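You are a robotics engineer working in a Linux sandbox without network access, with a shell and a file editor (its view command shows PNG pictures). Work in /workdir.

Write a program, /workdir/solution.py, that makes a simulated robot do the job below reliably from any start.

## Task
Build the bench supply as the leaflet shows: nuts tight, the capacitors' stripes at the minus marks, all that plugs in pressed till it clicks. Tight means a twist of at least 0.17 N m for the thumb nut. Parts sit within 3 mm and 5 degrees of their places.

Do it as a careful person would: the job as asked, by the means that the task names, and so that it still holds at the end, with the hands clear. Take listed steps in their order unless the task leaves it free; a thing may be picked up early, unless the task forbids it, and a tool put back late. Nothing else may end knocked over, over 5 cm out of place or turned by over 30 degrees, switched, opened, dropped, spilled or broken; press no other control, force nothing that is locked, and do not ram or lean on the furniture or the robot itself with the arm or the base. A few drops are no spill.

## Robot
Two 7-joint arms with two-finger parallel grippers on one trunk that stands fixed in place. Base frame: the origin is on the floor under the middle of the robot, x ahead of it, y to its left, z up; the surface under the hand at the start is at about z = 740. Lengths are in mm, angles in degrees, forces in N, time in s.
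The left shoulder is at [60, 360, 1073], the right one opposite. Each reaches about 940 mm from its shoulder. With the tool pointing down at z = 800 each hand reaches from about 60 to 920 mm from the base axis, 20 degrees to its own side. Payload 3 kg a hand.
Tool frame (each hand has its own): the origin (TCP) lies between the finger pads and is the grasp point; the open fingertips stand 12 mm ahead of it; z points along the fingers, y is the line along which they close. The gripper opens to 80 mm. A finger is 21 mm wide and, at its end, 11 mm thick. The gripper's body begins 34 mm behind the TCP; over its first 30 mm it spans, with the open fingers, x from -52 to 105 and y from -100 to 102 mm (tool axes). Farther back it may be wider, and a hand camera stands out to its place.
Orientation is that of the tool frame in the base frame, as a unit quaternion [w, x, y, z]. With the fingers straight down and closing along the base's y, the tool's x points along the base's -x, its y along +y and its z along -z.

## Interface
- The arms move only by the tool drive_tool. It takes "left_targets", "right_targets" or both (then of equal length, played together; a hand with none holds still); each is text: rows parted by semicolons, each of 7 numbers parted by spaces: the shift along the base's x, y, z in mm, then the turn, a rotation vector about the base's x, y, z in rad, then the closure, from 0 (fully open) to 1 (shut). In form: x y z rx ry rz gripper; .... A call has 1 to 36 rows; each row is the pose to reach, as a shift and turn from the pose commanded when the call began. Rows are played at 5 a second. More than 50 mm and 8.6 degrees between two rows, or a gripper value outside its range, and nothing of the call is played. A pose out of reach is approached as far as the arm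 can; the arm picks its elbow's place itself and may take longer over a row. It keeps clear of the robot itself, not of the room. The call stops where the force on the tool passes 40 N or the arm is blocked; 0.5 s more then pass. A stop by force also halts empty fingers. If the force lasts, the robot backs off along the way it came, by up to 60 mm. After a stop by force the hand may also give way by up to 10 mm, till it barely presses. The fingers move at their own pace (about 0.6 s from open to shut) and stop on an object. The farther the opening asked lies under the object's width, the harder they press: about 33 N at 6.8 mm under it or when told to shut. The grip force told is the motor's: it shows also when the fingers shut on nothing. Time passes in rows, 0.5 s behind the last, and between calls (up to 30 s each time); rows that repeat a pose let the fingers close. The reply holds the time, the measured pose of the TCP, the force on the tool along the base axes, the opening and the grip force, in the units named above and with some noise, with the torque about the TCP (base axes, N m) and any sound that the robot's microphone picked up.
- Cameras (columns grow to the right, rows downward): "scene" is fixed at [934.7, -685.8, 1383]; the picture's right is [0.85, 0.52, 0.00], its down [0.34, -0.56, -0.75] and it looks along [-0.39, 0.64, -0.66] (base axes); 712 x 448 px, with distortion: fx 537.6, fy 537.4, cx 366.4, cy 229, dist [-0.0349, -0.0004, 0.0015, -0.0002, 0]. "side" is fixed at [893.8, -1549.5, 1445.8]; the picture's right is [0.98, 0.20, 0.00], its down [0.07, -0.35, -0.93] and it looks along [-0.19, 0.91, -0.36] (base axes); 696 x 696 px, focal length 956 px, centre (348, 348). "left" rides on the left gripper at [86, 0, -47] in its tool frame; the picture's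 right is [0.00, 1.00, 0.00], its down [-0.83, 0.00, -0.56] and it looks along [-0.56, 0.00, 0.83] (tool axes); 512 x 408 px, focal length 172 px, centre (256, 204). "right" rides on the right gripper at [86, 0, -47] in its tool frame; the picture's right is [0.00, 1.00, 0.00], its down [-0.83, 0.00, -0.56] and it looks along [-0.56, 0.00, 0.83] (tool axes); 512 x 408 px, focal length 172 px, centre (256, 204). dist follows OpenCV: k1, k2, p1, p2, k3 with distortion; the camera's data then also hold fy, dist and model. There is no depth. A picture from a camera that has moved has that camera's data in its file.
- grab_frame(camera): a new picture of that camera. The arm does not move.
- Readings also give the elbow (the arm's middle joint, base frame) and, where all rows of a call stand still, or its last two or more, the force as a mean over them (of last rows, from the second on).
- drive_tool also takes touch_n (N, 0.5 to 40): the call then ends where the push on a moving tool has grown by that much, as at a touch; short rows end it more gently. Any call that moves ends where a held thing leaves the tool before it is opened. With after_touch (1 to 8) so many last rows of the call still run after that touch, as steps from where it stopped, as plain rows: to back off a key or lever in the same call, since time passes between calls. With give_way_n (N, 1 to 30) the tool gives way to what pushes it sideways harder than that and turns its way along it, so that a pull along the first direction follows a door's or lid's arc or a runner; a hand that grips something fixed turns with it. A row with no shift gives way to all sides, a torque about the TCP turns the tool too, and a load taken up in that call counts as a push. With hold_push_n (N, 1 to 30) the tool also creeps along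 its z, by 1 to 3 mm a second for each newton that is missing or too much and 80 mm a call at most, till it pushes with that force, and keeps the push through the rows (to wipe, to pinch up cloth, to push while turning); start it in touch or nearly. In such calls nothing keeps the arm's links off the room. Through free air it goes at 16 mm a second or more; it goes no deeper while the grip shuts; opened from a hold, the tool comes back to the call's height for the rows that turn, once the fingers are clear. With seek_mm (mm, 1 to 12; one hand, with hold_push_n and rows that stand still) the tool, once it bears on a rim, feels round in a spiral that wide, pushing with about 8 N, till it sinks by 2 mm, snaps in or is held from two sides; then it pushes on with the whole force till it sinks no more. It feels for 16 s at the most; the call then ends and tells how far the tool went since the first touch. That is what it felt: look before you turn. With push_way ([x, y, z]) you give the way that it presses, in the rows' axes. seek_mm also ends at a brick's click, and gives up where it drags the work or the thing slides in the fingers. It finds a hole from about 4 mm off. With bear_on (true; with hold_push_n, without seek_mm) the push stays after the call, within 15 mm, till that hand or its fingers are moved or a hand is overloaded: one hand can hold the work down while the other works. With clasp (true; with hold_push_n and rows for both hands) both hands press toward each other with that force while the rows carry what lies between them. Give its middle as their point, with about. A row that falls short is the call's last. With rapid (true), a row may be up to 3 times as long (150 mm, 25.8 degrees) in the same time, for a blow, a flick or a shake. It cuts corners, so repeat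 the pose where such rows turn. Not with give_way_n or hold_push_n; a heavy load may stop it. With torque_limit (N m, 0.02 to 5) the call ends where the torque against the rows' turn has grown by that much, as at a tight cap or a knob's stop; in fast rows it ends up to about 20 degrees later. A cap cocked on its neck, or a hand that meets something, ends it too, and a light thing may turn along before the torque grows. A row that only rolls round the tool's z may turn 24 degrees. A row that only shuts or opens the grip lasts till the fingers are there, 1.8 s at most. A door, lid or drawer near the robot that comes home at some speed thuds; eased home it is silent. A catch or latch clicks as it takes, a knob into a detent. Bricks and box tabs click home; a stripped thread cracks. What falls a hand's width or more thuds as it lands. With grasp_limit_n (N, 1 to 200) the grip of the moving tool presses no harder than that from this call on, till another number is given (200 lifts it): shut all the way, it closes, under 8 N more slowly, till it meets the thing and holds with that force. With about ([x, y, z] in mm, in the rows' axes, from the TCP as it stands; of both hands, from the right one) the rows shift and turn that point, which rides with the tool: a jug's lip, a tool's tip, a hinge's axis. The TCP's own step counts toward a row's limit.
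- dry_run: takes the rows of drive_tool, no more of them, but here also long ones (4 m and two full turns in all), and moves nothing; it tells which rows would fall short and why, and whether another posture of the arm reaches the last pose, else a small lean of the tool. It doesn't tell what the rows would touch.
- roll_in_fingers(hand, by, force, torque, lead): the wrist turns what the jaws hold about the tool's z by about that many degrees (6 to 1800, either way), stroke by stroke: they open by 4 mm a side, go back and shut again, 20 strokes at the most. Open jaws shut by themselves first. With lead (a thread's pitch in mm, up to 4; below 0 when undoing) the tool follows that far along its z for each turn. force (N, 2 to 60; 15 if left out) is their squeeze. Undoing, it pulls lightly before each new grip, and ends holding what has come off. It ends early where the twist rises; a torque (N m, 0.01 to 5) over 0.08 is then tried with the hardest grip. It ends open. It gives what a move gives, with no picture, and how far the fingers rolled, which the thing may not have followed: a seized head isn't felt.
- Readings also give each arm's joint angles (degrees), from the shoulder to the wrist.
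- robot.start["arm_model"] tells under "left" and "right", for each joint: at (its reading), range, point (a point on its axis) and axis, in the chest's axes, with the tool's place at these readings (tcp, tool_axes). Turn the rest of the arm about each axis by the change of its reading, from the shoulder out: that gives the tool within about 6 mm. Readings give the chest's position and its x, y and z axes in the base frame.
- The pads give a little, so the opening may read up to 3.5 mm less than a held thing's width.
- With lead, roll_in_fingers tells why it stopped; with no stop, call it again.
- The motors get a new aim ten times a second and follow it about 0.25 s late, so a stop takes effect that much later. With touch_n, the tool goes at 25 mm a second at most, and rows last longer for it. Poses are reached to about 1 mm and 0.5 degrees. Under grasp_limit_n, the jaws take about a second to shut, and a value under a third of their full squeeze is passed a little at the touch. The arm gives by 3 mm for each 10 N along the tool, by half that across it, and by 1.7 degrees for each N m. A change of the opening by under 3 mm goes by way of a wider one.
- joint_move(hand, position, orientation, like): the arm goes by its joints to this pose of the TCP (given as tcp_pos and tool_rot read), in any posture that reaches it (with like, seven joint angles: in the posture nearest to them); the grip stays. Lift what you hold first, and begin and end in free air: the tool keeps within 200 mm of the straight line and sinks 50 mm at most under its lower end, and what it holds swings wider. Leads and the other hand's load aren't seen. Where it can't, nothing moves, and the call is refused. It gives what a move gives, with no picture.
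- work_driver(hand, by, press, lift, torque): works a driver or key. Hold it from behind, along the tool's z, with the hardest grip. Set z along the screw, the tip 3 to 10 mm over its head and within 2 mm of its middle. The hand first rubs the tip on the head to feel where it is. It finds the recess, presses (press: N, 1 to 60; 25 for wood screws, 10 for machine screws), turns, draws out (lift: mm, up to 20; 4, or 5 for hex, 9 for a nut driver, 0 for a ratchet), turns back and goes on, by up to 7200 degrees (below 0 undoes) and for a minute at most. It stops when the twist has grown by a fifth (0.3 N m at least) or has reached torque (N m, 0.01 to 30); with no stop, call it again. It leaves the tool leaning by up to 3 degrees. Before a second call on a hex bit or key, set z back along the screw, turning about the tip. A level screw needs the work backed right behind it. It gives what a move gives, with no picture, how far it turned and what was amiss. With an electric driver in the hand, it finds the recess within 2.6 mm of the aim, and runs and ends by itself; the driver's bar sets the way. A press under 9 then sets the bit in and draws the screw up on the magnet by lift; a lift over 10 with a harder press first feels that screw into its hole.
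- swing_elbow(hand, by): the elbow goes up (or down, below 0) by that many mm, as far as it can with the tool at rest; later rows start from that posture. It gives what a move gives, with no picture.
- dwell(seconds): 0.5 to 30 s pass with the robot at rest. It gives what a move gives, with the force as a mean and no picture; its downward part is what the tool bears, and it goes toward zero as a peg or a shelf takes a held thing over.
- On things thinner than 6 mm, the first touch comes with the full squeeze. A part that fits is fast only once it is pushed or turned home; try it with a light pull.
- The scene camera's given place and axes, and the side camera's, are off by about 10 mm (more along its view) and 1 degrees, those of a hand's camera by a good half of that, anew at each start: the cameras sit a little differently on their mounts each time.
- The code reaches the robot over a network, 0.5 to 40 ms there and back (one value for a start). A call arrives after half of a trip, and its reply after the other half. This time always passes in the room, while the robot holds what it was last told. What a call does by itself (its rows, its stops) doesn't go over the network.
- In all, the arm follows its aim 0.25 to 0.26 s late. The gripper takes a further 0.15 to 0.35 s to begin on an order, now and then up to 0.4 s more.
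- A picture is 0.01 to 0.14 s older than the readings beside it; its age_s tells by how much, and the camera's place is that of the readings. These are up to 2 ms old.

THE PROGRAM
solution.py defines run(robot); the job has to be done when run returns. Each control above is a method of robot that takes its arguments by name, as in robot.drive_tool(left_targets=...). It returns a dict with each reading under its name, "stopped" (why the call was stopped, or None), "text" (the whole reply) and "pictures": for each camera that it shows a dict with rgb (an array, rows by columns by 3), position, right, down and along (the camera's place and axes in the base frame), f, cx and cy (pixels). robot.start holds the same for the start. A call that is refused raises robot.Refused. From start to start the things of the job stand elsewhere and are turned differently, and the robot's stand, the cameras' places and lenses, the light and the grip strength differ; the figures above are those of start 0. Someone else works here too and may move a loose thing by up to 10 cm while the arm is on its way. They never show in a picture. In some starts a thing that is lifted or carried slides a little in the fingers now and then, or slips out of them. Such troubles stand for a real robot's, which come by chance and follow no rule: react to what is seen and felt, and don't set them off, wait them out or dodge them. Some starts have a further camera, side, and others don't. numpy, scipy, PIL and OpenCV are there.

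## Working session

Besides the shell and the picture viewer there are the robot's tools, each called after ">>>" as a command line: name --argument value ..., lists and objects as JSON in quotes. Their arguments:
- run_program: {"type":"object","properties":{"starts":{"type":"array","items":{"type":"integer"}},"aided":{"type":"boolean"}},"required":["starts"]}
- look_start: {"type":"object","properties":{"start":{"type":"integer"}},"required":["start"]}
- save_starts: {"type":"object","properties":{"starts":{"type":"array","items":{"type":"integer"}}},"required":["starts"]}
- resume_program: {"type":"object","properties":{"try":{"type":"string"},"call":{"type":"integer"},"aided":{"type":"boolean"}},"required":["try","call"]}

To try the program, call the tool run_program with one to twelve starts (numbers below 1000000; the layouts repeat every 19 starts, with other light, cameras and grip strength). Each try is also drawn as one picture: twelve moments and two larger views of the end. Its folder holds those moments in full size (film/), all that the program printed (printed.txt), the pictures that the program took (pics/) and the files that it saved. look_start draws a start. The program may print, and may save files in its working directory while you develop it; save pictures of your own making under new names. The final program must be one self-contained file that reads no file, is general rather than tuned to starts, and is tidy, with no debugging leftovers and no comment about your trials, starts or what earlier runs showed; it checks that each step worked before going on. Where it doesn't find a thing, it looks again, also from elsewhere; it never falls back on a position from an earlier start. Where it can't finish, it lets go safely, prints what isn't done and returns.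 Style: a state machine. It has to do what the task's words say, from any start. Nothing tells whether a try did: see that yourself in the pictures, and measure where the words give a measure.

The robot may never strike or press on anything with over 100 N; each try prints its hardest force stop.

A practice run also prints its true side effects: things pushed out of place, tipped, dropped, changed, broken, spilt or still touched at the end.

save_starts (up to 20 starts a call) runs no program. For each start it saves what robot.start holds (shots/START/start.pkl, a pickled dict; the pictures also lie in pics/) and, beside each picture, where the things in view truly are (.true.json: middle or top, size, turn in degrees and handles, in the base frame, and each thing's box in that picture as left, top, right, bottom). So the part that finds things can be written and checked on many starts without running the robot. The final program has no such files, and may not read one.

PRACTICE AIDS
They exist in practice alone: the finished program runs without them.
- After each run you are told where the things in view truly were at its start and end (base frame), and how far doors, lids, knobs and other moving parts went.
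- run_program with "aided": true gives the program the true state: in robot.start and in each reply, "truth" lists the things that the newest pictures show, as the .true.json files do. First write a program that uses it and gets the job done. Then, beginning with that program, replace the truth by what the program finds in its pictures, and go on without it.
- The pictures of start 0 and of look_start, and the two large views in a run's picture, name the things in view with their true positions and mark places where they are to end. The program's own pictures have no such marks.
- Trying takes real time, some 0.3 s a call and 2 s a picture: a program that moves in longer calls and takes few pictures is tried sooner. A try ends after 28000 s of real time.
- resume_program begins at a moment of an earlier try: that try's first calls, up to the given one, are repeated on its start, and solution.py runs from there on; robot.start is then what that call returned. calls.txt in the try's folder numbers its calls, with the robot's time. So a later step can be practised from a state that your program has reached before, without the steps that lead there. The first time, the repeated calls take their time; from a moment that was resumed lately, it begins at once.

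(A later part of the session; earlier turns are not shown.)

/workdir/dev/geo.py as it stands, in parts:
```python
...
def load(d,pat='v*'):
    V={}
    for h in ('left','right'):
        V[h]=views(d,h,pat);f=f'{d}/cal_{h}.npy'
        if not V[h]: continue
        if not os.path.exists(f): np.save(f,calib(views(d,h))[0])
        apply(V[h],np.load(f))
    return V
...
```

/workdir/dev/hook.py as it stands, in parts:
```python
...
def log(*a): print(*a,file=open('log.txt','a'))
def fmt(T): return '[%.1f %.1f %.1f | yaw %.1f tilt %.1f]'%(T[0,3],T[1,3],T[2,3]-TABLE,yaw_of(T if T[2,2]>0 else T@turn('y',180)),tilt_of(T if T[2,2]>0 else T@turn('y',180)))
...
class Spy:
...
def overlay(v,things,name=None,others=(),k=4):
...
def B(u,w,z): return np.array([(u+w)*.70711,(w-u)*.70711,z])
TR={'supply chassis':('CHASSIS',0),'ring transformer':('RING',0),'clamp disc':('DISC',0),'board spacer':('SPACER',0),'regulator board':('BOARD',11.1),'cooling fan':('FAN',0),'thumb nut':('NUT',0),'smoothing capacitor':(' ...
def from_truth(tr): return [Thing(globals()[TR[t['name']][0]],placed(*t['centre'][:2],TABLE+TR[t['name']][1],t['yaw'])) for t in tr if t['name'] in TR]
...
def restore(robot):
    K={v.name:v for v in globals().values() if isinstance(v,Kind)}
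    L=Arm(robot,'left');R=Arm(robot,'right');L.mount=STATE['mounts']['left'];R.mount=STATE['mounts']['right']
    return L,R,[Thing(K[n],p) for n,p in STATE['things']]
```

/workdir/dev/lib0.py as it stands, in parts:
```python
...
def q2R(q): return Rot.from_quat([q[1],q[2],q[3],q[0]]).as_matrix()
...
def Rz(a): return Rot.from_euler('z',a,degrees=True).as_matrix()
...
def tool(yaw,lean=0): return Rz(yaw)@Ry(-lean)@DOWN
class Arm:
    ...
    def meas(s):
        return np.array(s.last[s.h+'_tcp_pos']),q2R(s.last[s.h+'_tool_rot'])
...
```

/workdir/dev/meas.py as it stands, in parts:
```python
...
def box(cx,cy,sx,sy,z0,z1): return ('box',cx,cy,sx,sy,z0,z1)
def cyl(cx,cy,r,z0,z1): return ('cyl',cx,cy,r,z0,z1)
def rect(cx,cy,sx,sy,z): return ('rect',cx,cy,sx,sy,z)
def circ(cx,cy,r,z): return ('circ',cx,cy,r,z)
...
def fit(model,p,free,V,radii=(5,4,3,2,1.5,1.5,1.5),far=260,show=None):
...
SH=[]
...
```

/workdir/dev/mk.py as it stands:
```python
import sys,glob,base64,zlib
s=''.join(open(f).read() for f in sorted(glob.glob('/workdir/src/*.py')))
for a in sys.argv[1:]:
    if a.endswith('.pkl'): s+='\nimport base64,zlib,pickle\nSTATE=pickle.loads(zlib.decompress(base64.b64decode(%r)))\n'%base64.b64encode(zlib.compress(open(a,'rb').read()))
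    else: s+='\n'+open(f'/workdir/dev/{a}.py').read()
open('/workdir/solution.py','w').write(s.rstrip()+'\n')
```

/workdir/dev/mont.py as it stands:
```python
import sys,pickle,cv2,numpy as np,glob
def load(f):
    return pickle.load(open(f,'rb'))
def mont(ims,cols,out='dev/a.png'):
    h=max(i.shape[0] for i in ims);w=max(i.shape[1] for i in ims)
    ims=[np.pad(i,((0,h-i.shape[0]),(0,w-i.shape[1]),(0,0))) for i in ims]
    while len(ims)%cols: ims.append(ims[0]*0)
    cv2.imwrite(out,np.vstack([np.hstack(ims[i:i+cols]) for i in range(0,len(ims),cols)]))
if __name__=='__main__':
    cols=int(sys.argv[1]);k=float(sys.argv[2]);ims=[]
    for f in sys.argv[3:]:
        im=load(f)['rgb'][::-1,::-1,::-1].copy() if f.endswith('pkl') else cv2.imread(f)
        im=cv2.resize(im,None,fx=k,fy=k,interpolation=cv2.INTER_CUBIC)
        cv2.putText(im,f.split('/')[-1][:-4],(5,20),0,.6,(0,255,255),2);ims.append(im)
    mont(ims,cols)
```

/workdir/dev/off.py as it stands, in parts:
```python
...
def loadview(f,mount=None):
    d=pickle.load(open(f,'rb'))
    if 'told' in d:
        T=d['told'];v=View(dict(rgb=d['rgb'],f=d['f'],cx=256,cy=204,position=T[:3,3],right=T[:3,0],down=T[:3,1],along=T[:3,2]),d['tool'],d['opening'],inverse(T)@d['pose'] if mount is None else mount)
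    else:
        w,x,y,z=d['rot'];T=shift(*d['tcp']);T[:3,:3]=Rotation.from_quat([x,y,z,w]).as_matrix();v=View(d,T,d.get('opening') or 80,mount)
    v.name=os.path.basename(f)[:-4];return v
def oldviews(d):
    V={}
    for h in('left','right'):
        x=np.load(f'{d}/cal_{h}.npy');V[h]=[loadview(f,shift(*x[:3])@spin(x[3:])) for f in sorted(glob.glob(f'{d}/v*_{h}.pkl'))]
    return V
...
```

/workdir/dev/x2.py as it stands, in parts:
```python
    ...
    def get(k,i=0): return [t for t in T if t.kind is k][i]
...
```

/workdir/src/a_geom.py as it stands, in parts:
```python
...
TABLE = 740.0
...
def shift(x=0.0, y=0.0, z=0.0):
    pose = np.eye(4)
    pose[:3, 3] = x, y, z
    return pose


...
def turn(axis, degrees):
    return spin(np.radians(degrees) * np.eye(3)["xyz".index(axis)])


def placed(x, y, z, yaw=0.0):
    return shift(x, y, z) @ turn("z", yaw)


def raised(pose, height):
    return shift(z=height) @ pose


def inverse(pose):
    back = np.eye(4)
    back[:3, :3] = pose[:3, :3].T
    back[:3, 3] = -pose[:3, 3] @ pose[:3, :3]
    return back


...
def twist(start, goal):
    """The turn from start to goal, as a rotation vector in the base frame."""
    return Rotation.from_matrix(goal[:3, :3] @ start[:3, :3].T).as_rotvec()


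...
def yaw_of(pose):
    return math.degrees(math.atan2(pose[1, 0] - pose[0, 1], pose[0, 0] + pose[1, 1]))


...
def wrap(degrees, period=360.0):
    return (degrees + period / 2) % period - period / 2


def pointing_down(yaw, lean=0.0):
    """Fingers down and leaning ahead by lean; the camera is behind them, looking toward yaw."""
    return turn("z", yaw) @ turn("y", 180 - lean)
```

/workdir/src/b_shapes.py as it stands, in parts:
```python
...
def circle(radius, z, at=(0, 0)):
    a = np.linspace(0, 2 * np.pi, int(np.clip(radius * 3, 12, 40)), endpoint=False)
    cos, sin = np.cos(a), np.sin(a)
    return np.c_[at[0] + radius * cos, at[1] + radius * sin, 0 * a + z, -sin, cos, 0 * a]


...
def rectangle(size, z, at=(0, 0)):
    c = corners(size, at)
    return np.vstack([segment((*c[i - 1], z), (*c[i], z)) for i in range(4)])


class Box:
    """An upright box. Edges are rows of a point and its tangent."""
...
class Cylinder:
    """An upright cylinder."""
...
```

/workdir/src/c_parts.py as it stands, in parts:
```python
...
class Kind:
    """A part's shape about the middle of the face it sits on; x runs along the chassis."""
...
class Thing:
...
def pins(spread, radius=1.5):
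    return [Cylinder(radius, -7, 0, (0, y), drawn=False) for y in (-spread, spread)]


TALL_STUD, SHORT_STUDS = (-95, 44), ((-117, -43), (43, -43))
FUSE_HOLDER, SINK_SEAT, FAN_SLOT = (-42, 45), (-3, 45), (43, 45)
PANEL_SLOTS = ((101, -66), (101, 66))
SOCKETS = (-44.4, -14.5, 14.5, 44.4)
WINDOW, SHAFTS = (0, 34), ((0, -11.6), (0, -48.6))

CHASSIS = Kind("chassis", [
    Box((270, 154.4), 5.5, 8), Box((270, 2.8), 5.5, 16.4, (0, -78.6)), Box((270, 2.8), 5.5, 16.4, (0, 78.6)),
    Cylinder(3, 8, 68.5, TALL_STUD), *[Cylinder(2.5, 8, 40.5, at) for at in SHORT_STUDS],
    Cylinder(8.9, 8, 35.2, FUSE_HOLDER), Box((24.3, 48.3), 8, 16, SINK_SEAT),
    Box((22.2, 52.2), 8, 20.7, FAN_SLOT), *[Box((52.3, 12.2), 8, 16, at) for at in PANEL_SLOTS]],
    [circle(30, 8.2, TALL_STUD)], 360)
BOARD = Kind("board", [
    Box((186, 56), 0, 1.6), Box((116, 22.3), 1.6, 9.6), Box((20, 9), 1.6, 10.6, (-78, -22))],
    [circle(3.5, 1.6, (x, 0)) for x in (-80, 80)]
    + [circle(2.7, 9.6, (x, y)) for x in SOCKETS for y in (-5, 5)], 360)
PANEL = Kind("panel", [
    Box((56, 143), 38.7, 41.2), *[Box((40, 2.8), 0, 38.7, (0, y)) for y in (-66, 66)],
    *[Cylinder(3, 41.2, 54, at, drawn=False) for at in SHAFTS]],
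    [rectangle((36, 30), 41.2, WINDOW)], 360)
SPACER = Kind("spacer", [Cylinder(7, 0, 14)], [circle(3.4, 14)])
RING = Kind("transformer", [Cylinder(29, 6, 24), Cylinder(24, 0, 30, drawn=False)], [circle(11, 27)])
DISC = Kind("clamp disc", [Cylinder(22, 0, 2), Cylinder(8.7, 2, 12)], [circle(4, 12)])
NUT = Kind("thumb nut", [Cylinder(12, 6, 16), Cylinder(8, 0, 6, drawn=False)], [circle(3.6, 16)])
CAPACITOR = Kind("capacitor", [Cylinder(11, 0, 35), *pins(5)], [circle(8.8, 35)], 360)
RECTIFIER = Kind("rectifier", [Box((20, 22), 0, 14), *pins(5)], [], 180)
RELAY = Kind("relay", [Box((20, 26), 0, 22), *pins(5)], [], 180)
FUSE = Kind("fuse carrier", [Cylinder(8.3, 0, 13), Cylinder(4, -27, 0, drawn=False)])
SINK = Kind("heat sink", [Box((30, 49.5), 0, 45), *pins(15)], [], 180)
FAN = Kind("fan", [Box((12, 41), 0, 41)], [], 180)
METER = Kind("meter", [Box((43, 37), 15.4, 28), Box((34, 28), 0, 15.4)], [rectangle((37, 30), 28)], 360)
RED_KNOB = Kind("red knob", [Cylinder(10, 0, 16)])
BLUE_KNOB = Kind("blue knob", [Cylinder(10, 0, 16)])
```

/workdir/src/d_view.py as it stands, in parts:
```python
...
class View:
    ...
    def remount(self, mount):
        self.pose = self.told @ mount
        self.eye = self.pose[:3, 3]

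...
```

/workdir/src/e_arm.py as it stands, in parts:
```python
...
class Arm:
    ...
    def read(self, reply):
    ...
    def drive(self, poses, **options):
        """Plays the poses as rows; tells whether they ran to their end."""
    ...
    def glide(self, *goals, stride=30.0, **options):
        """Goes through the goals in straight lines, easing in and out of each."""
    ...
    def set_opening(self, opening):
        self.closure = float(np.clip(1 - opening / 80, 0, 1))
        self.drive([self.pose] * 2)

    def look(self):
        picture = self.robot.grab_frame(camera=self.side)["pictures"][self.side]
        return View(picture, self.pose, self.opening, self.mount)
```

```bash
cd /workdir && cat > /tmp/t.py <<'E'
exec(open('/workdir/dev/off.py').read())
V=oldviews('runs/007_start1');A=V['left']+V['right']
C=placed(598.2,-62,740,-41.4);ims=[]
K=Kind('x',[Cylinder(8.9,9,36,FUSE_HOLDER),Cylinder(8.9,9,43,FUSE_HOLDER)],[circle(8.9,36,FUSE_HOLDER)])
for i in (26,27,31,30,21,48): ims.append(overlay(A[i],[Thing(K,C)]))
mont([i for i in ims if i is not None],6)
E
python3 /tmp/t.py
```

```text
(no output)
```

View /workdir/dev/a.png

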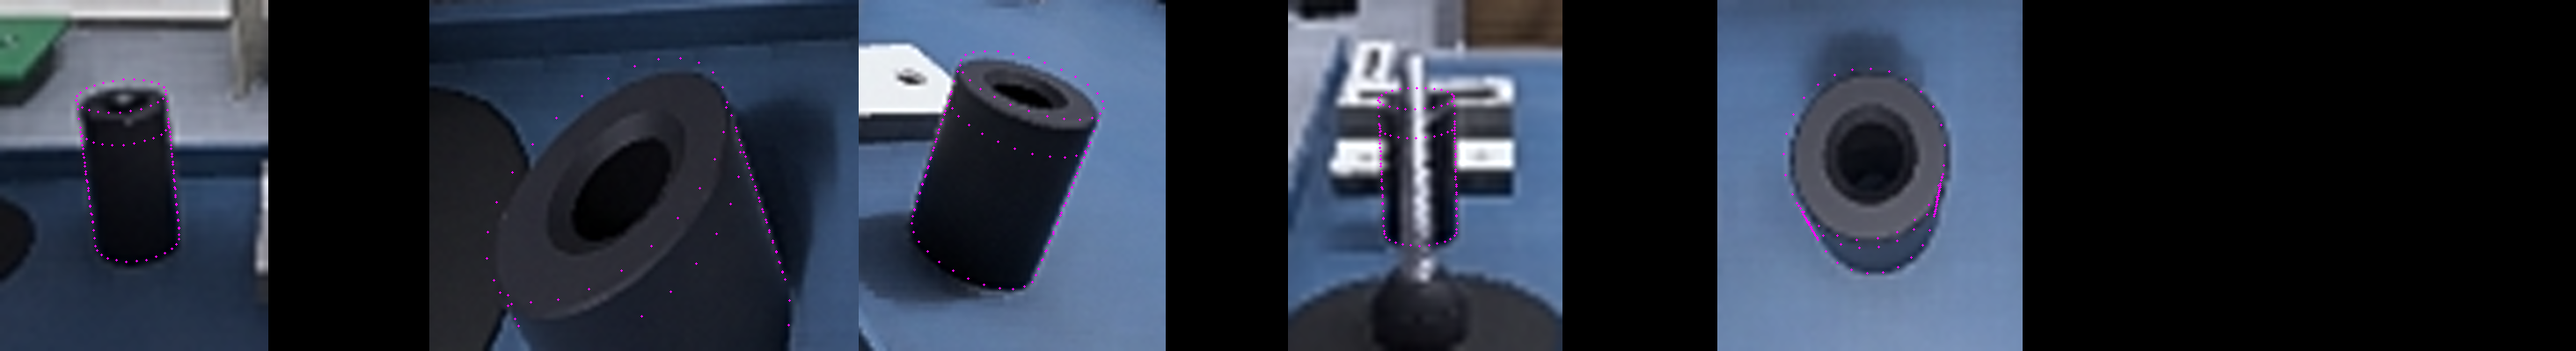

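```bash
cd /workdir
cat > dev/meas4.py <<'E'
from meas import *
import meas
def chassis(p):
    g=lambda k:p[k]
    return [box(0,0,g('L'),154,g('t0'),9),box(0,g('W')/2-g('rw')/2,g('L'),g('rw'),g('t0'),18),box(0,-g('W')/2+g('rw')/2,g('L'),g('rw'),g('t0'),18),
      circ(g('px'),g('py'),g('pr'),g('pz')),cyl(g('px'),g('py'),g('sr'),26,g('sz')),cyl(g('fx'),g('fy'),g('fr'),9,43),circ(g('fx'),g('fy'),g('fi'),43),
      box(g('hx'),g('hy'),g('hw'),g('hl'),9,g('hz')),circ(g('hx'),g('hy')+g('hp'),g('hr'),g('hz')),circ(g('hx'),g('hy')-g('hp'),g('hr'),g('hz')),
      box(g('nx'),g('ny'),g('nw'),g('nl'),9,22),rect(g('nx'),g('ny'),g('niw'),g('nil'),22),
      box(g('qx'),g('qy1'),g('qw'),g('ql'),9,17),rect(g('qx'),g('qy1'),g('qiw'),g('qil'),17),
      box(g('qx2'),g('qy2'),g('qw'),g('ql'),9,17),rect(g('qx2'),g('qy2'),g('qiw'),g('qil'),17),
      cyl(g('ax'),g('ay'),g('ar'),9,g('az')),cyl(g('bx'),g('by'),g('ar'),9,g('az'))]
CH=dict(L=270,W=160,t0=6,rw=2.5,px=-95,py=45,pr=30,pz=9.5,sr=3,sz=69,fx=-42,fy=45,fr=9,fi=5.5,hx=-3,hy=45,hw=24,hl=48,hz=17,hp=15,hr=2.7,nx=43,ny=45,nw=22,nl=52,niw=15,nil=44,qx=101,qx2=101,qy1=66,qy2=-66,qw=52,ql=12,qiw=43,qil=5,ax=-117,ay=-43,bx=43,by=-43,ar=2.5,az=42)
def panel(p):
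    g=lambda k:p[k]
    return [box(0,0,g('w'),g('l'),g('z0'),g('z')),rect(g('wx'),g('wy'),g('ww'),g('wl'),g('z')),box(0,g('l1'),g('lw'),g('lt'),0,g('z0')),box(0,g('l2'),g('lw'),g('lt'),0,g('z0')),
       cyl(g('sx'),g('s1'),g('sr'),g('z')+4,g('sz')),cyl(g('sx'),g('s2'),g('sr'),g('z')+4,g('sz'))]
def meter(p):
    g=lambda k:p[k]
    return [box(0,0,g('w'),g('l'),g('z0'),g('z')),rect(0,0,g('fw'),g('fl'),g('z')),box(0,0,g('bw'),g('bl'),0,g('z0'))]
def c1(p): return [cyl(0,0,p['r'],p['z0'],p['z'])]
def c2(p): return [cyl(0,0,p['r'],p['z0'],p['z']),circ(0,0,p['ri'],p['z'])]
def disc(p): return [cyl(0,0,p['R'],0,p['Z']),cyl(0,0,p['r'],p['Z'],p['z']),circ(0,0,p['ri'],p['z'])]
def bx(p): return [box(0,0,p['w'],p['l'],p['z0'],p['z'])]
import io,contextlib
def quiet(*a,**k):
    with contextlib.redirect_stdout(io.StringIO()): return fit(*a,**k)
meas.world=lambda p,P: P@Rz(p['yaw']).T+[p['x'],p['y'],740+p.get('dz',0)]
for s,C in((1,(598,-62,-41.3)),(15,(607.4,-67.8,-51.3))):
    V=load(f'runs/007_start{s}')
    for h in V:
        p=dict(CH,x=C[0],y=C[1],yaw=C[2],dz=0);p=fit(chassis,p,'x y yaw dz',V[h],(3,2,1.5,1.5))
        for v in V[h]:
            v['o']=v['o']+p['dz']*q2R(v['rot'])[:,2]
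    A=V['left']+V['right'];p['dz']=0;p=quiet(chassis,p,'x y yaw',A,(3,2,1.5))
    p=fit(chassis,p,'x y yaw '+' '.join(CH),A,(2,1.5,1.5,1.5),far=210)
    def F(n,m,c,yaw,fy=True,show=1,**k):
        print(n,end=' ');p=dict(k,x=c[0],y=c[1],yaw=yaw);fr='x y'+(' yaw' if fy else '')
        p=quiet(m,p,fr,A,(4,3,2));return fit(m,p,fr+' '+' '.join(k),A,(2,2,1.5,1.5,1.5),show=show*(s==1))
    b=dict(t=14,sx=0,sy=0,sw=116,sl=22,sz=22,h1=-80,h2=80,hy=0,hr=3.5,ox=-78,oy=-22,ow=20,ol=9,oz=23,c0=-44.5,c1=-14.5,c2=14.5,c3=44.5,cy=0,cp=5,cr=2.6)
    F('board',board,(576,187),-45,show=0,**b)
    if s==1:
        F('panel',panel,(732.2,30.7),40.5,show=3,w=56,l=144,z0=40,z=43,wx=0,wy=34,ww=36,wl=30,l1=66,l2=-66,lw=40,lt=3,sx=0,s1=-12,s2=-49,sr=3,sz=56)
        F('meter',meter,(865.6,-161.9),-22.6,show=3,w=43,l=37,z0=16,z=28,fw=37,fl=30,bw=34,bl=28)
        F('knob',c1,(825.6,-60.6),0,False,show=2,r=10,z0=0,z=16)
        F('knob',c1,(895.5,-105.5),0,False,r=10,z0=0,z=16)
        F('nut',c2,(443,91),0,False,r=12,z0=7,z=16,ri=3.5)
        F('spacer',c2,(538,110),0,False,r=7,z0=0,z=14,ri=3.5)
        F('disc',disc,(427,25),0,False,R=22,Z=3,r=8.5,z=12,ri=4)
        F('ring',c1,(364,108),0,False,r=29,z0=6,z=24)
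    F('cap',c2,(732,-286),0,False,show=0,r=11,z0=12,z=46,ri=9)
    F('rect',bx,(694,-248),-45,show=0,w=20,l=22,z0=12,z=25)
    F('relay',bx,(750,-192),-45,show=0,w=20,l=26,z0=33,z=54)
    F('fuse',c1,(786,-228),0,False,show=0,r=8.5,z0=33,z=45)
    F('sink',bx,(824,-265),-45,show=0,w=30,l=50,z0=33,z=77)
    F('rack1',bx,(732.4,-286.6),-45,w=140,l=40,z0=0,z=12)
    F('rack2',bx,(785.5,-226.2),-45,w=140,l=56,z0=0,z=33)
mont([cv2.resize(i,None,fx=.55,fy=.55) for i in SH],5)
E
cd /workdir && PYTHONPATH=dev python3 dev/meas4.py
```

```text
Traceback (most recent call last):
  File "/workdir/dev/meas4.py", line 1, in <module>
    from meas import *
  File "/workdir/dev/meas.py", line 2, in <module>
    from geo import *
  File "/workdir/dev/geo.py", line 1, in <module>
    import sys,glob,pickle,cv2,numpy as np,itertools,json,os
ModuleNotFoundError: No module named 'cv2'
```

View /workdir/dev/a.png

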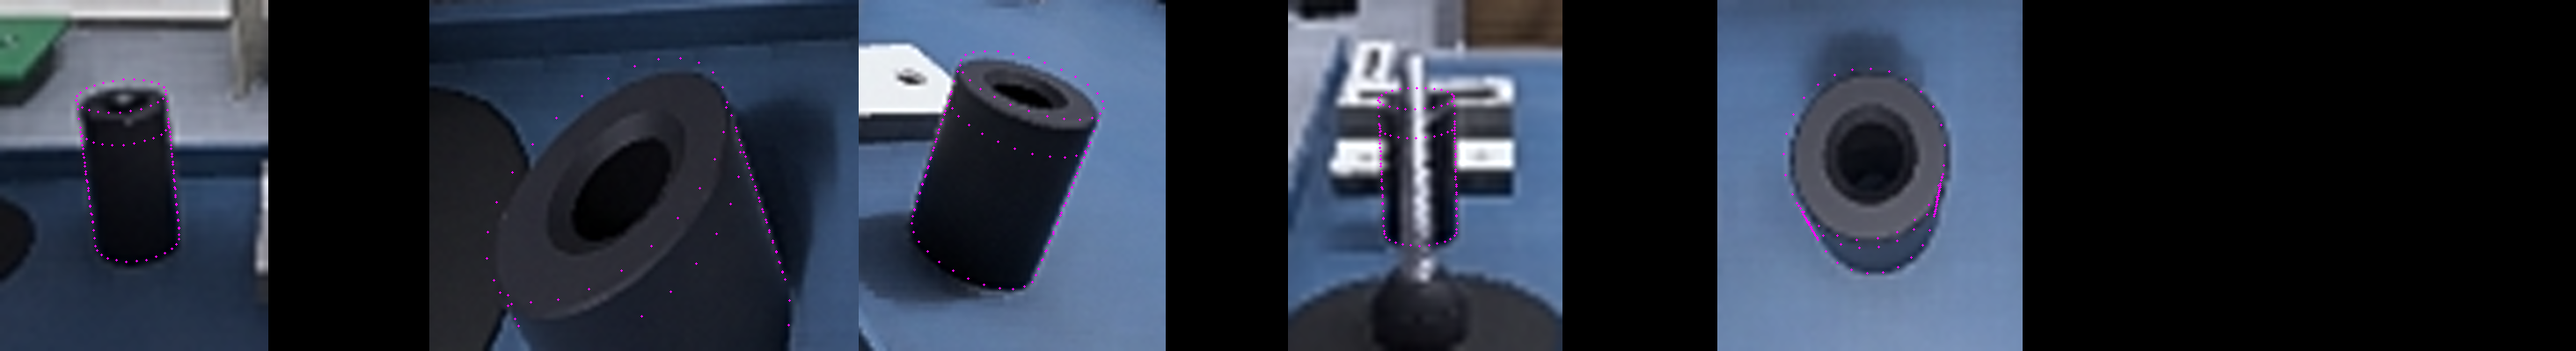

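```bash
cd /workdir && python3 dev/meas4.py
```

```text
x=598.14 y=-62.36 yaw=-41.38 dz=-1.60 | n 13458 inl 0.64
x=598.24 y=-61.34 yaw=-41.41 dz=-0.48 | n 5970 inl 0.67
x=597.89 y=-62.16 yaw=-41.41 L=269.94 W=159.95 t0=7.18 rw=2.84 px=-94.78 py=44.09 pr=30.02 pz=9.41 sr=2.88 sz=69.86 fx=-41.63 fy=45.08 fr=8.81 fi=5.09 hx=-2.78 hy=45.13 hw=23.92 hl=48.34 hz=16.80 hp=15.28 hr=2.51 nx=43.17 ny=44.98 nw=22.20 nl=52.23 niw=13.76 nil=42.09 qx=101.02 qx2=101.10 qy1=66.19 qy2=-65.43 qw=52.16 ql=11.92 qiw=41.38 qil=4.29 ax=-116.90 ay=-43.09 bx=42.65 by=-42.66 ar=2.46 az=41.45 | n 11721 inl 0.61
board x=576.27 y=186.57 yaw=-44.94 t=14.18 sx=-0.01 sy=0.01 sw=116.12 sl=22.15 sz=22.30 h1=-80.08 h2=79.97 hy=-0.20 hr=3.47 ox=-77.96 oy=-22.06 ow=19.96 ol=8.73 oz=22.86 c0=-45.04 c1=-15.06 c2=13.93 c3=44.00 cy=0.01 cp=5.02 cr=2.53 | n 7210 inl 0.71
panel x=732.00 y=30.41 yaw=39.97 w=56.69 l=143.66 z0=40.54 z=42.19 wx=-0.57 wy=34.31 ww=35.85 wl=30.10 l1=65.05 l2=-67.46 lw=38.93 lt=1.04 sx=-0.61 s1=-11.63 s2=-48.62 sr=2.97 sz=55.56 | n 5441 inl 0.58
meter x=862.67 y=-161.22 yaw=-22.83 w=42.66 l=36.99 z0=15.70 z=28.43 fw=37.30 fl=30.20 bw=33.31 bl=28.14? | n 2144 inl 0.70
knob x=823.86 y=-62.20 r=10.10 z0=1.26 z=16.70 | n 769 inl 0.67
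knob x=893.89 y=-106.63 r=10.08 z0=0.88 z=16.53 | n 599 inl 0.77
nut x=442.99 y=90.22 r=11.95 z0=6.78 z=15.27 ri=3.49 | n 959 inl 0.72
spacer x=537.97 y=109.71 r=6.94 z0=0.44 z=13.42 ri=3.37 | n 1523 inl 0.74
disc x=426.91 y=24.36 R=21.69 Z=1.78 r=8.69 z=11.63 ri=4.05 | n 1353 inl 0.74
ring x=364.00 y=107.50 r=29.29 z0=7.62 z=24.42 | n 317 inl 0.65
cap x=731.96 y=-286.36 r=10.88 z0=12.22 z=45.59 ri=8.79 | n 824 inl 0.72
rect x=693.81 y=-248.18 yaw=-44.48? w=19.47 l=21.13 z0=11.30 z=24.61 | n 1167 inl 0.69
relay x=750.39 y=-191.53 yaw=-44.89 w=19.71 l=25.50 z0=32.47 z=53.63 | n 1731 inl 0.68
fuse x=786.31 y=-227.53 r=8.17 z0=32.23 z=44.86 | n 963 inl 0.72
sink x=824.26 y=-265.27 yaw=-45.09 w=29.54 l=49.73 z0=32.27 z=76.48 | n 1203 inl 0.62
rack1 x=733.04 y=-287.21 yaw=-45.00 w=139.60? l=40.24 z0=-0.73 z=10.68 | n 884 inl 0.53
rack2 x=785.45 y=-226.27 yaw=-44.97 w=140.74 l=56.16 z0=0.09 z=31.89 | n 1425 inl 0.69
x=607.74 y=-68.02 yaw=-51.21 dz=-1.39 | n 12907 inl 0.59
x=606.61 y=-67.92 yaw=-51.20 dz=-0.14 | n 6241 inl 0.70
x=607.38 y=-67.89 yaw=-51.28 L=269.16 W=159.68 t0=6.57 rw=2.63 px=-94.77 py=44.22 pr=29.89 pz=9.39 sr=3.04 sz=68.30 fx=-41.95 fy=45.14 fr=8.70 fi=4.99 hx=-2.87 hy=45.14 hw=24.36 hl=47.97 hz=16.30 hp=14.95 hr=2.10 nx=43.03 ny=44.81 nw=22.30 nl=51.58 niw=13.26 nil=41.73 qx=100.79 qx2=100.82 qy1=65.59 qy2=-66.50 qw=51.78 ql=12.08 qiw=41.49 qil=4.11 ax=-116.54 ay=-42.96 bx=43.23 by=-43.06 ar=2.30 az=41.92 | n 11478 inl 0.62
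board x=576.88 y=187.51 yaw=-44.98 t=14.15 sx=-0.18 sy=0.17 sw=116.55 sl=22.47 sz=22.09 h1=-79.73 h2=79.87 hy=-0.18 hr=3.36 ox=-78.49 oy=-21.96 ow=19.77 ol=8.88 oz=22.29 c0=-45.25 c1=-15.09 c2=13.90 c3=43.86 cy=-0.01 cp=5.02 cr=2.45 | n 7324 inl 0.73
cap x=731.54 y=-286.11 r=10.88 z0=12.11 z=45.37 ri=8.72 | n 785 inl 0.70
rect x=693.22 y=-248.02 yaw=-45.26? w=19.60 l=21.43 z0=11.78 z=24.63 | n 1186 inl 0.73
relay x=749.70 y=-191.37 yaw=-45.16 w=19.44 l=25.57 z0=32.41 z=53.84 | n 1752 inl 0.73
fuse x=785.79 y=-227.29 r=8.16 z0=32.13 z=44.73 | n 941 inl 0.78
sink x=823.59 y=-265.05 yaw=-44.91 w=29.84 l=49.70 z0=32.11 z=76.46 | n 1245 inl 0.60
rack1 x=732.91 y=-287.42 yaw=-45.00 w=140.43 l=40.10 z0=0.68 z=10.93 | n 852 inl 0.53
rack2 x=784.56 y=-226.09 yaw=-45.02 w=140.38 l=56.03 z0=0.42 z=32.05 | n 1360 inl 0.71
```

View /workdir/dev/a.png

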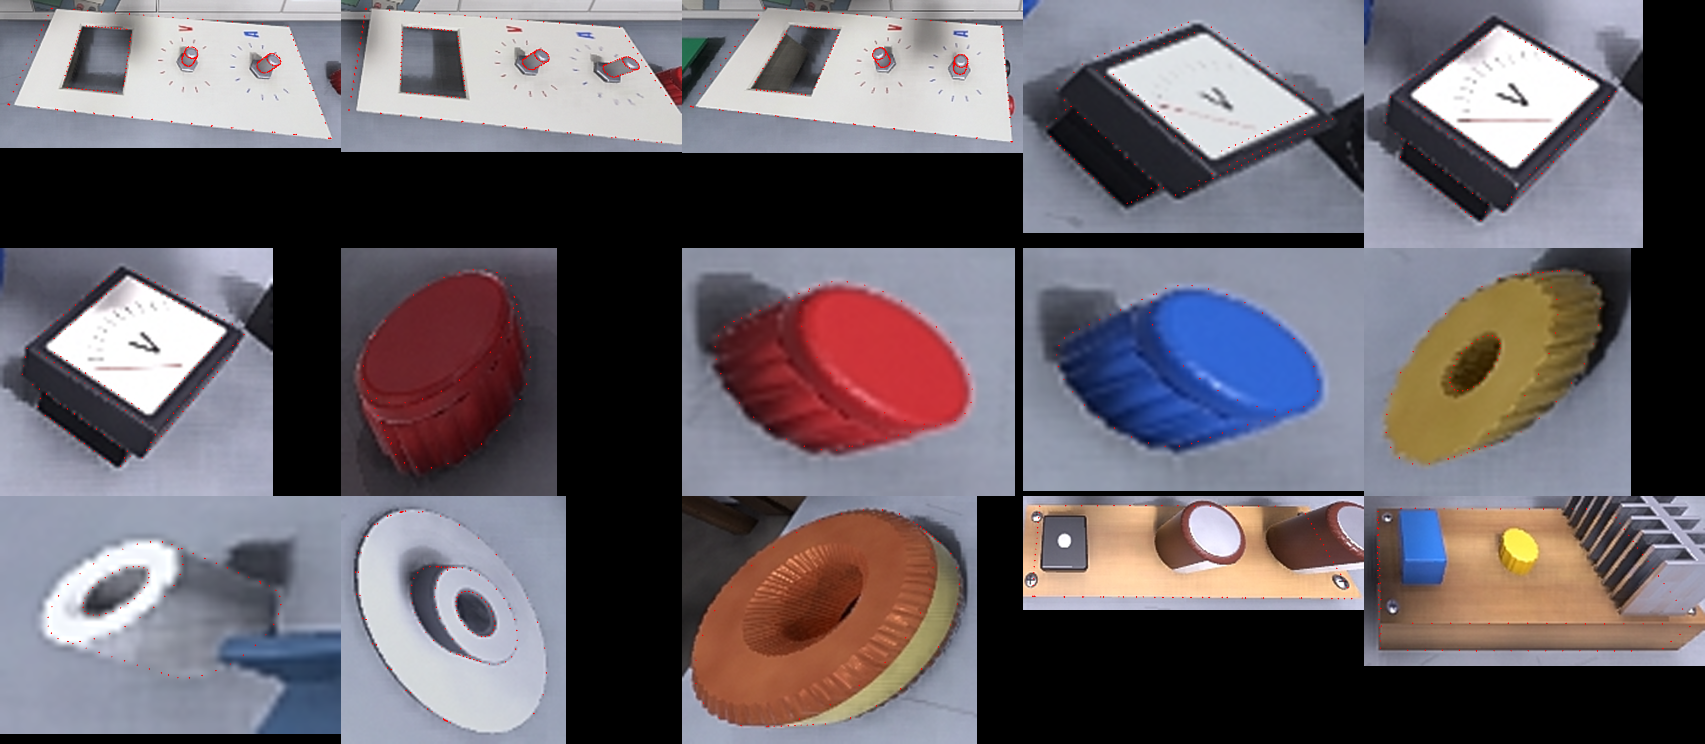

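```bash
cd /workdir && python3 - <<'E'
s=open('src/c_parts.py').read()
i=s.index('TALL_STUD, SHORT')
s=s[:i]+'''TALL_STUD, SHORT_STUDS = (-95, 44), ((-117, -43), (43, -43))
FUSE_HOLDER, SINK_SEAT, FAN_SLOT = (-42, 45), (-3, 45), (43, 45)
PANEL_SLOTS = ((101, -66), (101, 66))
SOCKETS = (-45, -15, 14, 44)
WINDOW, SHAFTS = (0, 34.2), ((0, -11.7), (0, -48.7))

CHASSIS = Kind("chassis", [
    Box((270, 154.4), 6.5, 9), *[Box((270, 2.8), 6.5, 18, (0, y)) for y in (-78.6, 78.6)],
    Cylinder(3, 9, 69, TALL_STUD), *[Cylinder(2.5, 9, 42, at) for at in SHORT_STUDS],
    Cylinder(8.8, 9, 43, FUSE_HOLDER), Box((24.1, 48.1), 9, 17, SINK_SEAT),
    Box((22.2, 52), 9, 22, FAN_SLOT), *[Box((52, 12), 9, 17, at) for at in PANEL_SLOTS]],
    [circle(30, 9.4, TALL_STUD)], 360)
BOARD = Kind("board", [
    Box((186, 56), 0, 2), Box((116.2, 22.2), 2, 10), Box((20, 9), 2, 11, (-78, -22))],
    [circle(3.4, 2, (x, 0)) for x in (-80, 80)]
    + [circle(2.5, 10, (x, y)) for x in SOCKETS for y in (-5, 5)], 360)
PANEL = Kind("panel", [
    Box((56, 143), 40, 43), *[Box((40, 3), 0, 40, (0, y)) for y in (-66, 66)],
    *[Cylinder(3, 43, 56, at, drawn=False) for at in SHAFTS]],
    [rectangle((36, 30), 43, WINDOW)], 360)
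SPACER = Kind("spacer", [Cylinder(7, 0, 14)], [circle(3.4, 13.7)])
RING = Kind("transformer", [Cylinder(29.2, 7, 24), Cylinder(24, 0, 30, drawn=False)])
DISC = Kind("clamp disc", [Cylinder(21.8, 0, 2), Cylinder(8.7, 2, 12)], [circle(4, 11.7)])
NUT = Kind("thumb nut", [Cylinder(12, 7, 15.6), Cylinder(8, 0, 7, drawn=False)], [circle(3.5, 15.6)])
CAPACITOR = Kind("capacitor", [Cylinder(10.9, 0.5, 34.5), *pins(5)], [circle(8.8, 34.7)], 360)
RECTIFIER = Kind("rectifier", [Box((19.6, 21.4), 0.3, 13.7), *pins(5)], [], 180)
RELAY = Kind("relay", [Box((19.6, 25.6), 0.3, 21.7), *pins(5)], [], 180)
FUSE = Kind("fuse carrier", [Cylinder(8.2, 0, 12.8), Cylinder(4, -27, 0, drawn=False)])
SINK = Kind("heat sink", [Box((29.8, 49.8), 0, 44.7), *pins(15)], [], 180)
FAN = Kind("fan", [Box((12, 41), 0, 41)], [], 180)
METER = Kind("meter", [Box((42.7, 37), 16, 28.3), Box((33.5, 28), 0, 16)], [rectangle((37.3, 30.2), 28.4)], 360)
RED_KNOB = Kind("red knob", [Cylinder(10.1, 0.5, 16.6)])
BLUE_KNOB = Kind("blue knob", [Cylinder(10.1, 0.5, 16.6)])


'''
open('src/c_parts.py','w').write(s)
E
sed -i "s/('BOARD',11.1)/('BOARD',12)/" dev/hook.py
cat > /tmp/t.py <<'E'
exec(open('/workdir/dev/off.py').read())
S=pickle.load(open('runs/008_start1/state.pkl','rb'))
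V={h:[loadview(f'runs/008_start1/{n}.pkl',S[h][0]) for n in S[h][1]] for h in('left','right')}
T=from_truth(json.load(open(f'shots/1/pics/000_scene.true.json'))['things'])
T+=[Thing(PANEL,placed(732,30.4,740,40)),Thing(METER,placed(862.7,-161.2,740,-22.8)),Thing(RED_KNOB,placed(823.9,-62.2,740)),Thing(BLUE_KNOB,placed(893.9,-106.6,740))]
M={}
for h in V:
    p,q=fit(CHASSIS,T[0].pose,V[h],T[1:],freedom=(20,20,5,.01,.01,20));print(h,fmt(p),q)
    v=V[h][0];M[h]=inverse(v.told)@v.tool@shift(z=p[2,3]-TABLE)@inverse(v.tool)@v.pose
    for v in V[h]: v.remount(M[h])
    p,q=fit(CHASSIS,T[0].pose,V[h],T[1:],freedom=(20,20,5,.01,.01,20));print(h,fmt(p),q)
A=V['left']+V['right']
for t in T:
    o=[x for x in T if x is not t];vs=[v for v in A if np.linalg.norm(v.eye-t.pose[:3,3])<300]
    t.pose,q=fit(t.kind,t.pose,vs,o,freedom=(20,20,.01,.01,.01,20 if t.kind.period and t.kind is not CAPACITOR else .01));print(t.kind.name,fmt(t.pose),round(q,2))
pickle.dump(dict(mounts=M,things=[(t.kind.name,t.pose) for t in T]),open('dev/s1.pkl','wb'))
E
python3 /tmp/t.py
cat > dev/xl.py <<'E'
class X:
    def __init__(s,robot):
        s.robot=Spy(robot);s.L,s.R,s.T=restore(s.robot);s.k=0
    def get(s,k,i=0): return [t for t in s.T if t.kind is k][i]
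    def others(s,t): return [x for x in s.T if x is not t]
    def save(s,name):
        pickle.dump(dict(mounts={'left':s.L.mount,'right':s.R.mount},things=[(t.kind.name,t.pose) for t in s.T]),open('st_%s.pkl'%name,'wb'));log('SAVED',name,'call',s.robot.n)
    def travel(s,a,G,z=130,**k):
        h0=a.pose.copy();h0[2,3]=max(h0[2,3],TABLE+z);h1=G.copy();h1[2,3]=max(h1[2,3],TABLE+z)
        y0,y1=[wrap(yaw_of(h@turn('y',180))+75)-75 for h in(h0,h1)]
        mid=[]
        if abs(y1-y0)>150: mid=[shift(*(h0[:3,3]+h1[:3,3])/2)@pointing_down((y0+y1)/2)]
        if not a.glide(h0,*mid,h1,G,stride=40,**k): log('TRAVEL FAILED',a.text)
    def refit(s,t,vs,**k):
        fr=(20,20,.01,.01,.01,20 if t.kind.period and t.kind is not CAPACITOR else .01)
        p,q=fit(t.kind,t.pose,vs,s.others(t),**{'freedom':fr,**k});log('refit',t.kind.name,fmt(t.pose),'->',fmt(p),round(q,2));t.pose=p;return q
    def pick(s,a,t,grasp,width):
        G=t.pose@grasp;a.closure=1-min(80,width+14)/80
        s.travel(a,raised(G,45));v=a.look();s.refit(t,[v]);G=t.pose@grasp
        a.glide(raised(G,12));a.glide(raised(G,4),stride=4,touch_n=5);a.glide(G,stride=3,touch_n=5);log('at grasp err',(inverse(G)@a.pose)[:3,3].round(1))
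        before=a.pose;a.set_opening(0);a.drive([a.pose]*2)
        held=inverse(a.pose)@t.pose;held[1,3]=(inverse(grasp))[1,3]
        a.glide(raised(a.pose,10),stride=5);a.glide(raised(a.pose,30));s.held=held;s.t=t;s.a=a
        s.inhand()
    def inhand(s):
        a,t=s.a,s.t;v=a.look();t.pose=a.pose@s.held;s.k+=1
        p,q=fit(t.kind,t.pose,[v],s.others(t),freedom=(3,1,.01,.01,.01,2 if t.kind.period and t.kind is not CAPACITOR else .01),axes=shift(*t.pose[:3,3])@turn('z',yaw_of(a.pose@turn('y',180))))
        p2,q2=fit(t.kind,t.pose,[v],s.others(t),freedom=(5,1,5,.01,10,2),axes=a.pose)
        D=inverse(a.pose)@p2@inverse(s.held)
        log('inhand',t.kind.name,(inverse(a.pose)@p-s.held)[:3,3].round(2),round(q,2),'free',(inverse(a.pose)@p2-s.held)[:3,3].round(2),np.degrees(twist(np.eye(4),D)).round(1),round(q2,2))
        overlay(v,[Thing(t.kind,p)],'%02d_%s'%(s.k,t.kind.name[:5]));return v
    def hover(s,base,seat,entry,z=130):
        a,t=s.a,s.t;s.base,s.seat=base,seat
        s.travel(a,raised(s.goal(),entry+25),z);v=s.inhand();s.refit(base,[v])
        a.glide(raised(s.goal(),entry+8),stride=6)
        for d in(4,1.5):
            a.glide(raised(s.goal(),entry+d),stride=2,touch_n=4);s.err('above')
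    def goal(s): return s.base.pose@s.seat@inverse(s.held)
    def err(s,name):
        e=inverse(s.base.pose@s.seat)@s.a.pose@s.held;log(name,'err',e[:3,3].round(1),np.degrees(twist(np.eye(4),e)).round(1));return e[2,3]
    def down(s,force,over=2,stride=2):
        s.a.glide(raised(s.goal(),-over),stride=stride,touch_n=force);return s.err('down %s'%force)
    def release(s,extra=10):
        a,t=s.a,s.t;a.look();t.pose=a.pose@s.held;a.set_opening(a.opening+extra);a.glide(raised(a.pose,10),stride=5);a.glide(raised(a.pose,35));v=a.look()
        p,q=fit(t.kind,t.pose,[v],s.others(t),freedom=(5,5,5,.01,.01,3));log('placed',t.kind.name,(inverse(s.base.pose@s.seat)@p)[:3,3].round(1),round(q,2));t.pose=s.base.pose@s.seat;s.k+=1;overlay(v,[t],'%02d_set'%s.k,s.T)
E
cat > dev/x3.py <<'E'
def run(robot):
    x=X(robot);L=x.L;C=x.get(CHASSIS);cy=yaw_of(C.pose)
    for i in (0,1):
        t=x.get(SPACER,i);t.pose=placed(*t.pose[:3,3],cy+(-90 if i==0 else 0))
        x.pick(L,t,shift(z=15)@pointing_down(90),14)
        x.hover(C,placed(*SHORT_STUDS[i],9),33)
        if x.down(4)>3:
            L.drive([L.pose]*3,hold_push_n=10,seek_mm=4);x.err('seek');x.down(4)
        x.release();x.save('spacer%d'%i)
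    t=x.get(RING);t.pose=placed(*t.pose[:3,3],cy)
    x.pick(L,t,shift(z=22)@pointing_down(90),58)
    x.hover(C,placed(*TALL_STUD,9.4),60);x.down(4,stride=4);x.release();x.save('ring')
    t=x.get(DISC);t.pose=placed(*t.pose[:3,3],cy)
    x.pick(L,t,shift(z=16)@pointing_down(90),17)
    x.hover(C,placed(*TALL_STUD,39.4),30)
    if x.down(4)>3:
        L.drive([L.pose]*3,hold_push_n=10,seek_mm=4);x.err('seek');x.down(4)
    x.release();x.save('disc')
    t=x.get(BOARD)
    x.pick(L,t,shift(-78,-22,15.5)@pointing_down(90),20)
    x.robot.dwell(seconds=1);x.inhand()
    x.hover(C,placed(-37,-43,23),19);x.down(4);x.release();x.save('board')
E
python3 dev/mk.py hook dev/s1.pkl xl x3
```

```text
left [598.5 -61.8 -0.8 | yaw -41.4 tilt 0.0] 0.8266852464727399
left [598.5 -61.9 -0.0 | yaw -41.4 tilt 0.0] 0.8102215245072388
right [598.4 -61.5 2.6 | yaw -41.5 tilt 0.0] 0.7792434046789447
right [598.4 -61.5 -0.1 | yaw -41.5 tilt 0.0] 0.779462953754351
chassis [598.4 -61.7 -0.0 | yaw -41.5 tilt 0.0] 0.79
transformer [364.8 107.4 0.0 | yaw -37.0 tilt 0.0] 0.76
clamp disc [427.5 24.6 0.0 | yaw -43.0 tilt 0.0] 0.82
spacer [538.2 110.1 -0.0 | yaw -71.0 tilt 0.0] 0.86
spacer [482.3 187.7 -0.0 | yaw -8.0 tilt 0.0] 0.87
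board [576.4 187.1 12.0 | yaw -45.0 tilt 0.0] 0.86
fan [901.2 -215.9 -0.0 | yaw -38.8 tilt 0.0] 0.9
thumb nut [408.0 181.8 0.0 | yaw -34.0 tilt 0.0] 0.81
thumb nut [443.4 90.6 0.0 | yaw -37.0 tilt 0.0] 0.81
thumb nut [488.7 68.2 0.0 | yaw -52.0 tilt 0.0] 0.79
capacitor [731.8 -286.2 11.0 | yaw -45.0 tilt 0.0] 0.86
capacitor [769.9 -324.2 11.0 | yaw -45.0 tilt 0.0] 0.85
rectifier [693.6 -248.1 11.0 | yaw -44.7 tilt 0.0] 0.88
relay [750.3 -191.6 32.0 | yaw -44.3 tilt 0.0] 0.85
fuse carrier [786.3 -227.4 32.0 | yaw -45.0 tilt 0.0] 0.88
heat sink [824.1 -265.0 32.0 | yaw -45.5 tilt 0.0] 0.7
panel [732.1 30.3 -0.0 | yaw 40.3 tilt 0.0] 0.61
meter [862.4 -161.3 0.0 | yaw -22.7 tilt 0.0] 0.84
red knob [824.4 -62.1 -0.0 | yaw 0.0 tilt 0.0] 0.87
blue knob [893.7 -106.9 -0.0 | yaw 0.0 tilt 0.0] 0.93
```

>>> resume_program --try "runs/008_start1" --call 43

```text
start 1: the program ran to its end; ended at 211 s after 111 calls; force stops 0; side effects: none; picture: runs/010_start1/film.png
truly, at the start (base frame, mm): supply chassis middle [598.0, -62.0, 774.0], turned -41.0 degrees; ring transformer middle [364.0, 108.0, 755.0], turned -37.0 degrees; clamp disc middle [427.0, 25.0, 746.0], turned -43.0 degrees; board spacer middle [538.0, 110.0, 747.0], turned -71.0 degrees; board spacer middle [482.0, 188.0, 747.0], turned -8.0 degrees; regulator board middle [576.0, 187.0, 757.0], turned -45.0 degrees; cooling fan middle [901.0, -216.0, 760.0], turned -39.0 degrees; thumb nut middle [408.0, 182.0, 748.0], turned -34.0 degrees; thumb nut middle [443.0, 91.0, 748.0], turned -37.0 degrees; thumb nut middle [488.0, 68.0, 748.0], turned -52.0 degrees; smoothing capacitor middle [732.0, -286.0, 765.0], turned -45.0 degrees; smoothing capacitor middle [770.0, -325.0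, 765.0], turned -45.0 degrees; square rectifier middle [694.0, -248.0, 755.0], turned -45.0 degrees; cube relay middle [750.0, -192.0, 780.0], turned -45.0 degrees; fuse carrier middle [786.0, -228.0, 765.0], turned -45.0 degrees; heat sink middle [824.0, -265.0, 791.0], turned -45.0 degrees
truly, at the end (base frame, mm): supply chassis middle [599.0, -62.0, 774.0], turned -42.0 degrees; ring transformer middle [556.0, 34.0, 765.0], turned -36.0 degrees; clamp disc middle [556.0, 34.0, 786.0], turned -44.0 degrees; board spacer middle [483.0, -17.0, 756.0], turned 22.0 degrees; board spacer middle [603.0, -123.0, 756.0], turned -9.0 degrees; regulator board middle [543.0, -70.0, 768.0], turned -42.0 degrees; cooling fan middle [901.0, -216.0, 760.0], turned -39.0 degrees; thumb nut middle [408.0, 182.0, 748.0], turned -34.0 degrees; thumb nut middle [443.0, 91.0, 748.0], turned -37.0 degrees; thumb nut middle [488.0, 68.0, 748.0], turned -52.0 degrees; smoothing capacitor middle [732.0, -286.0, 765.0], turned -45.0 degrees; smoothing capacitor middle [770.0, -325.0, 765.0], turned -45.0 degrees; square rectifier middle [694.0, -248.0, 755.0], turned -45.0 degrees; cube relay middle [750.0, -192.0, 780.0], turned -45.0 degrees; fuse carrier middle [786.0, -228.0, 765.0], turned -45.0 degrees; heat sink middle [824.0, -265.0, 791.0], turned -45.0 degrees
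```

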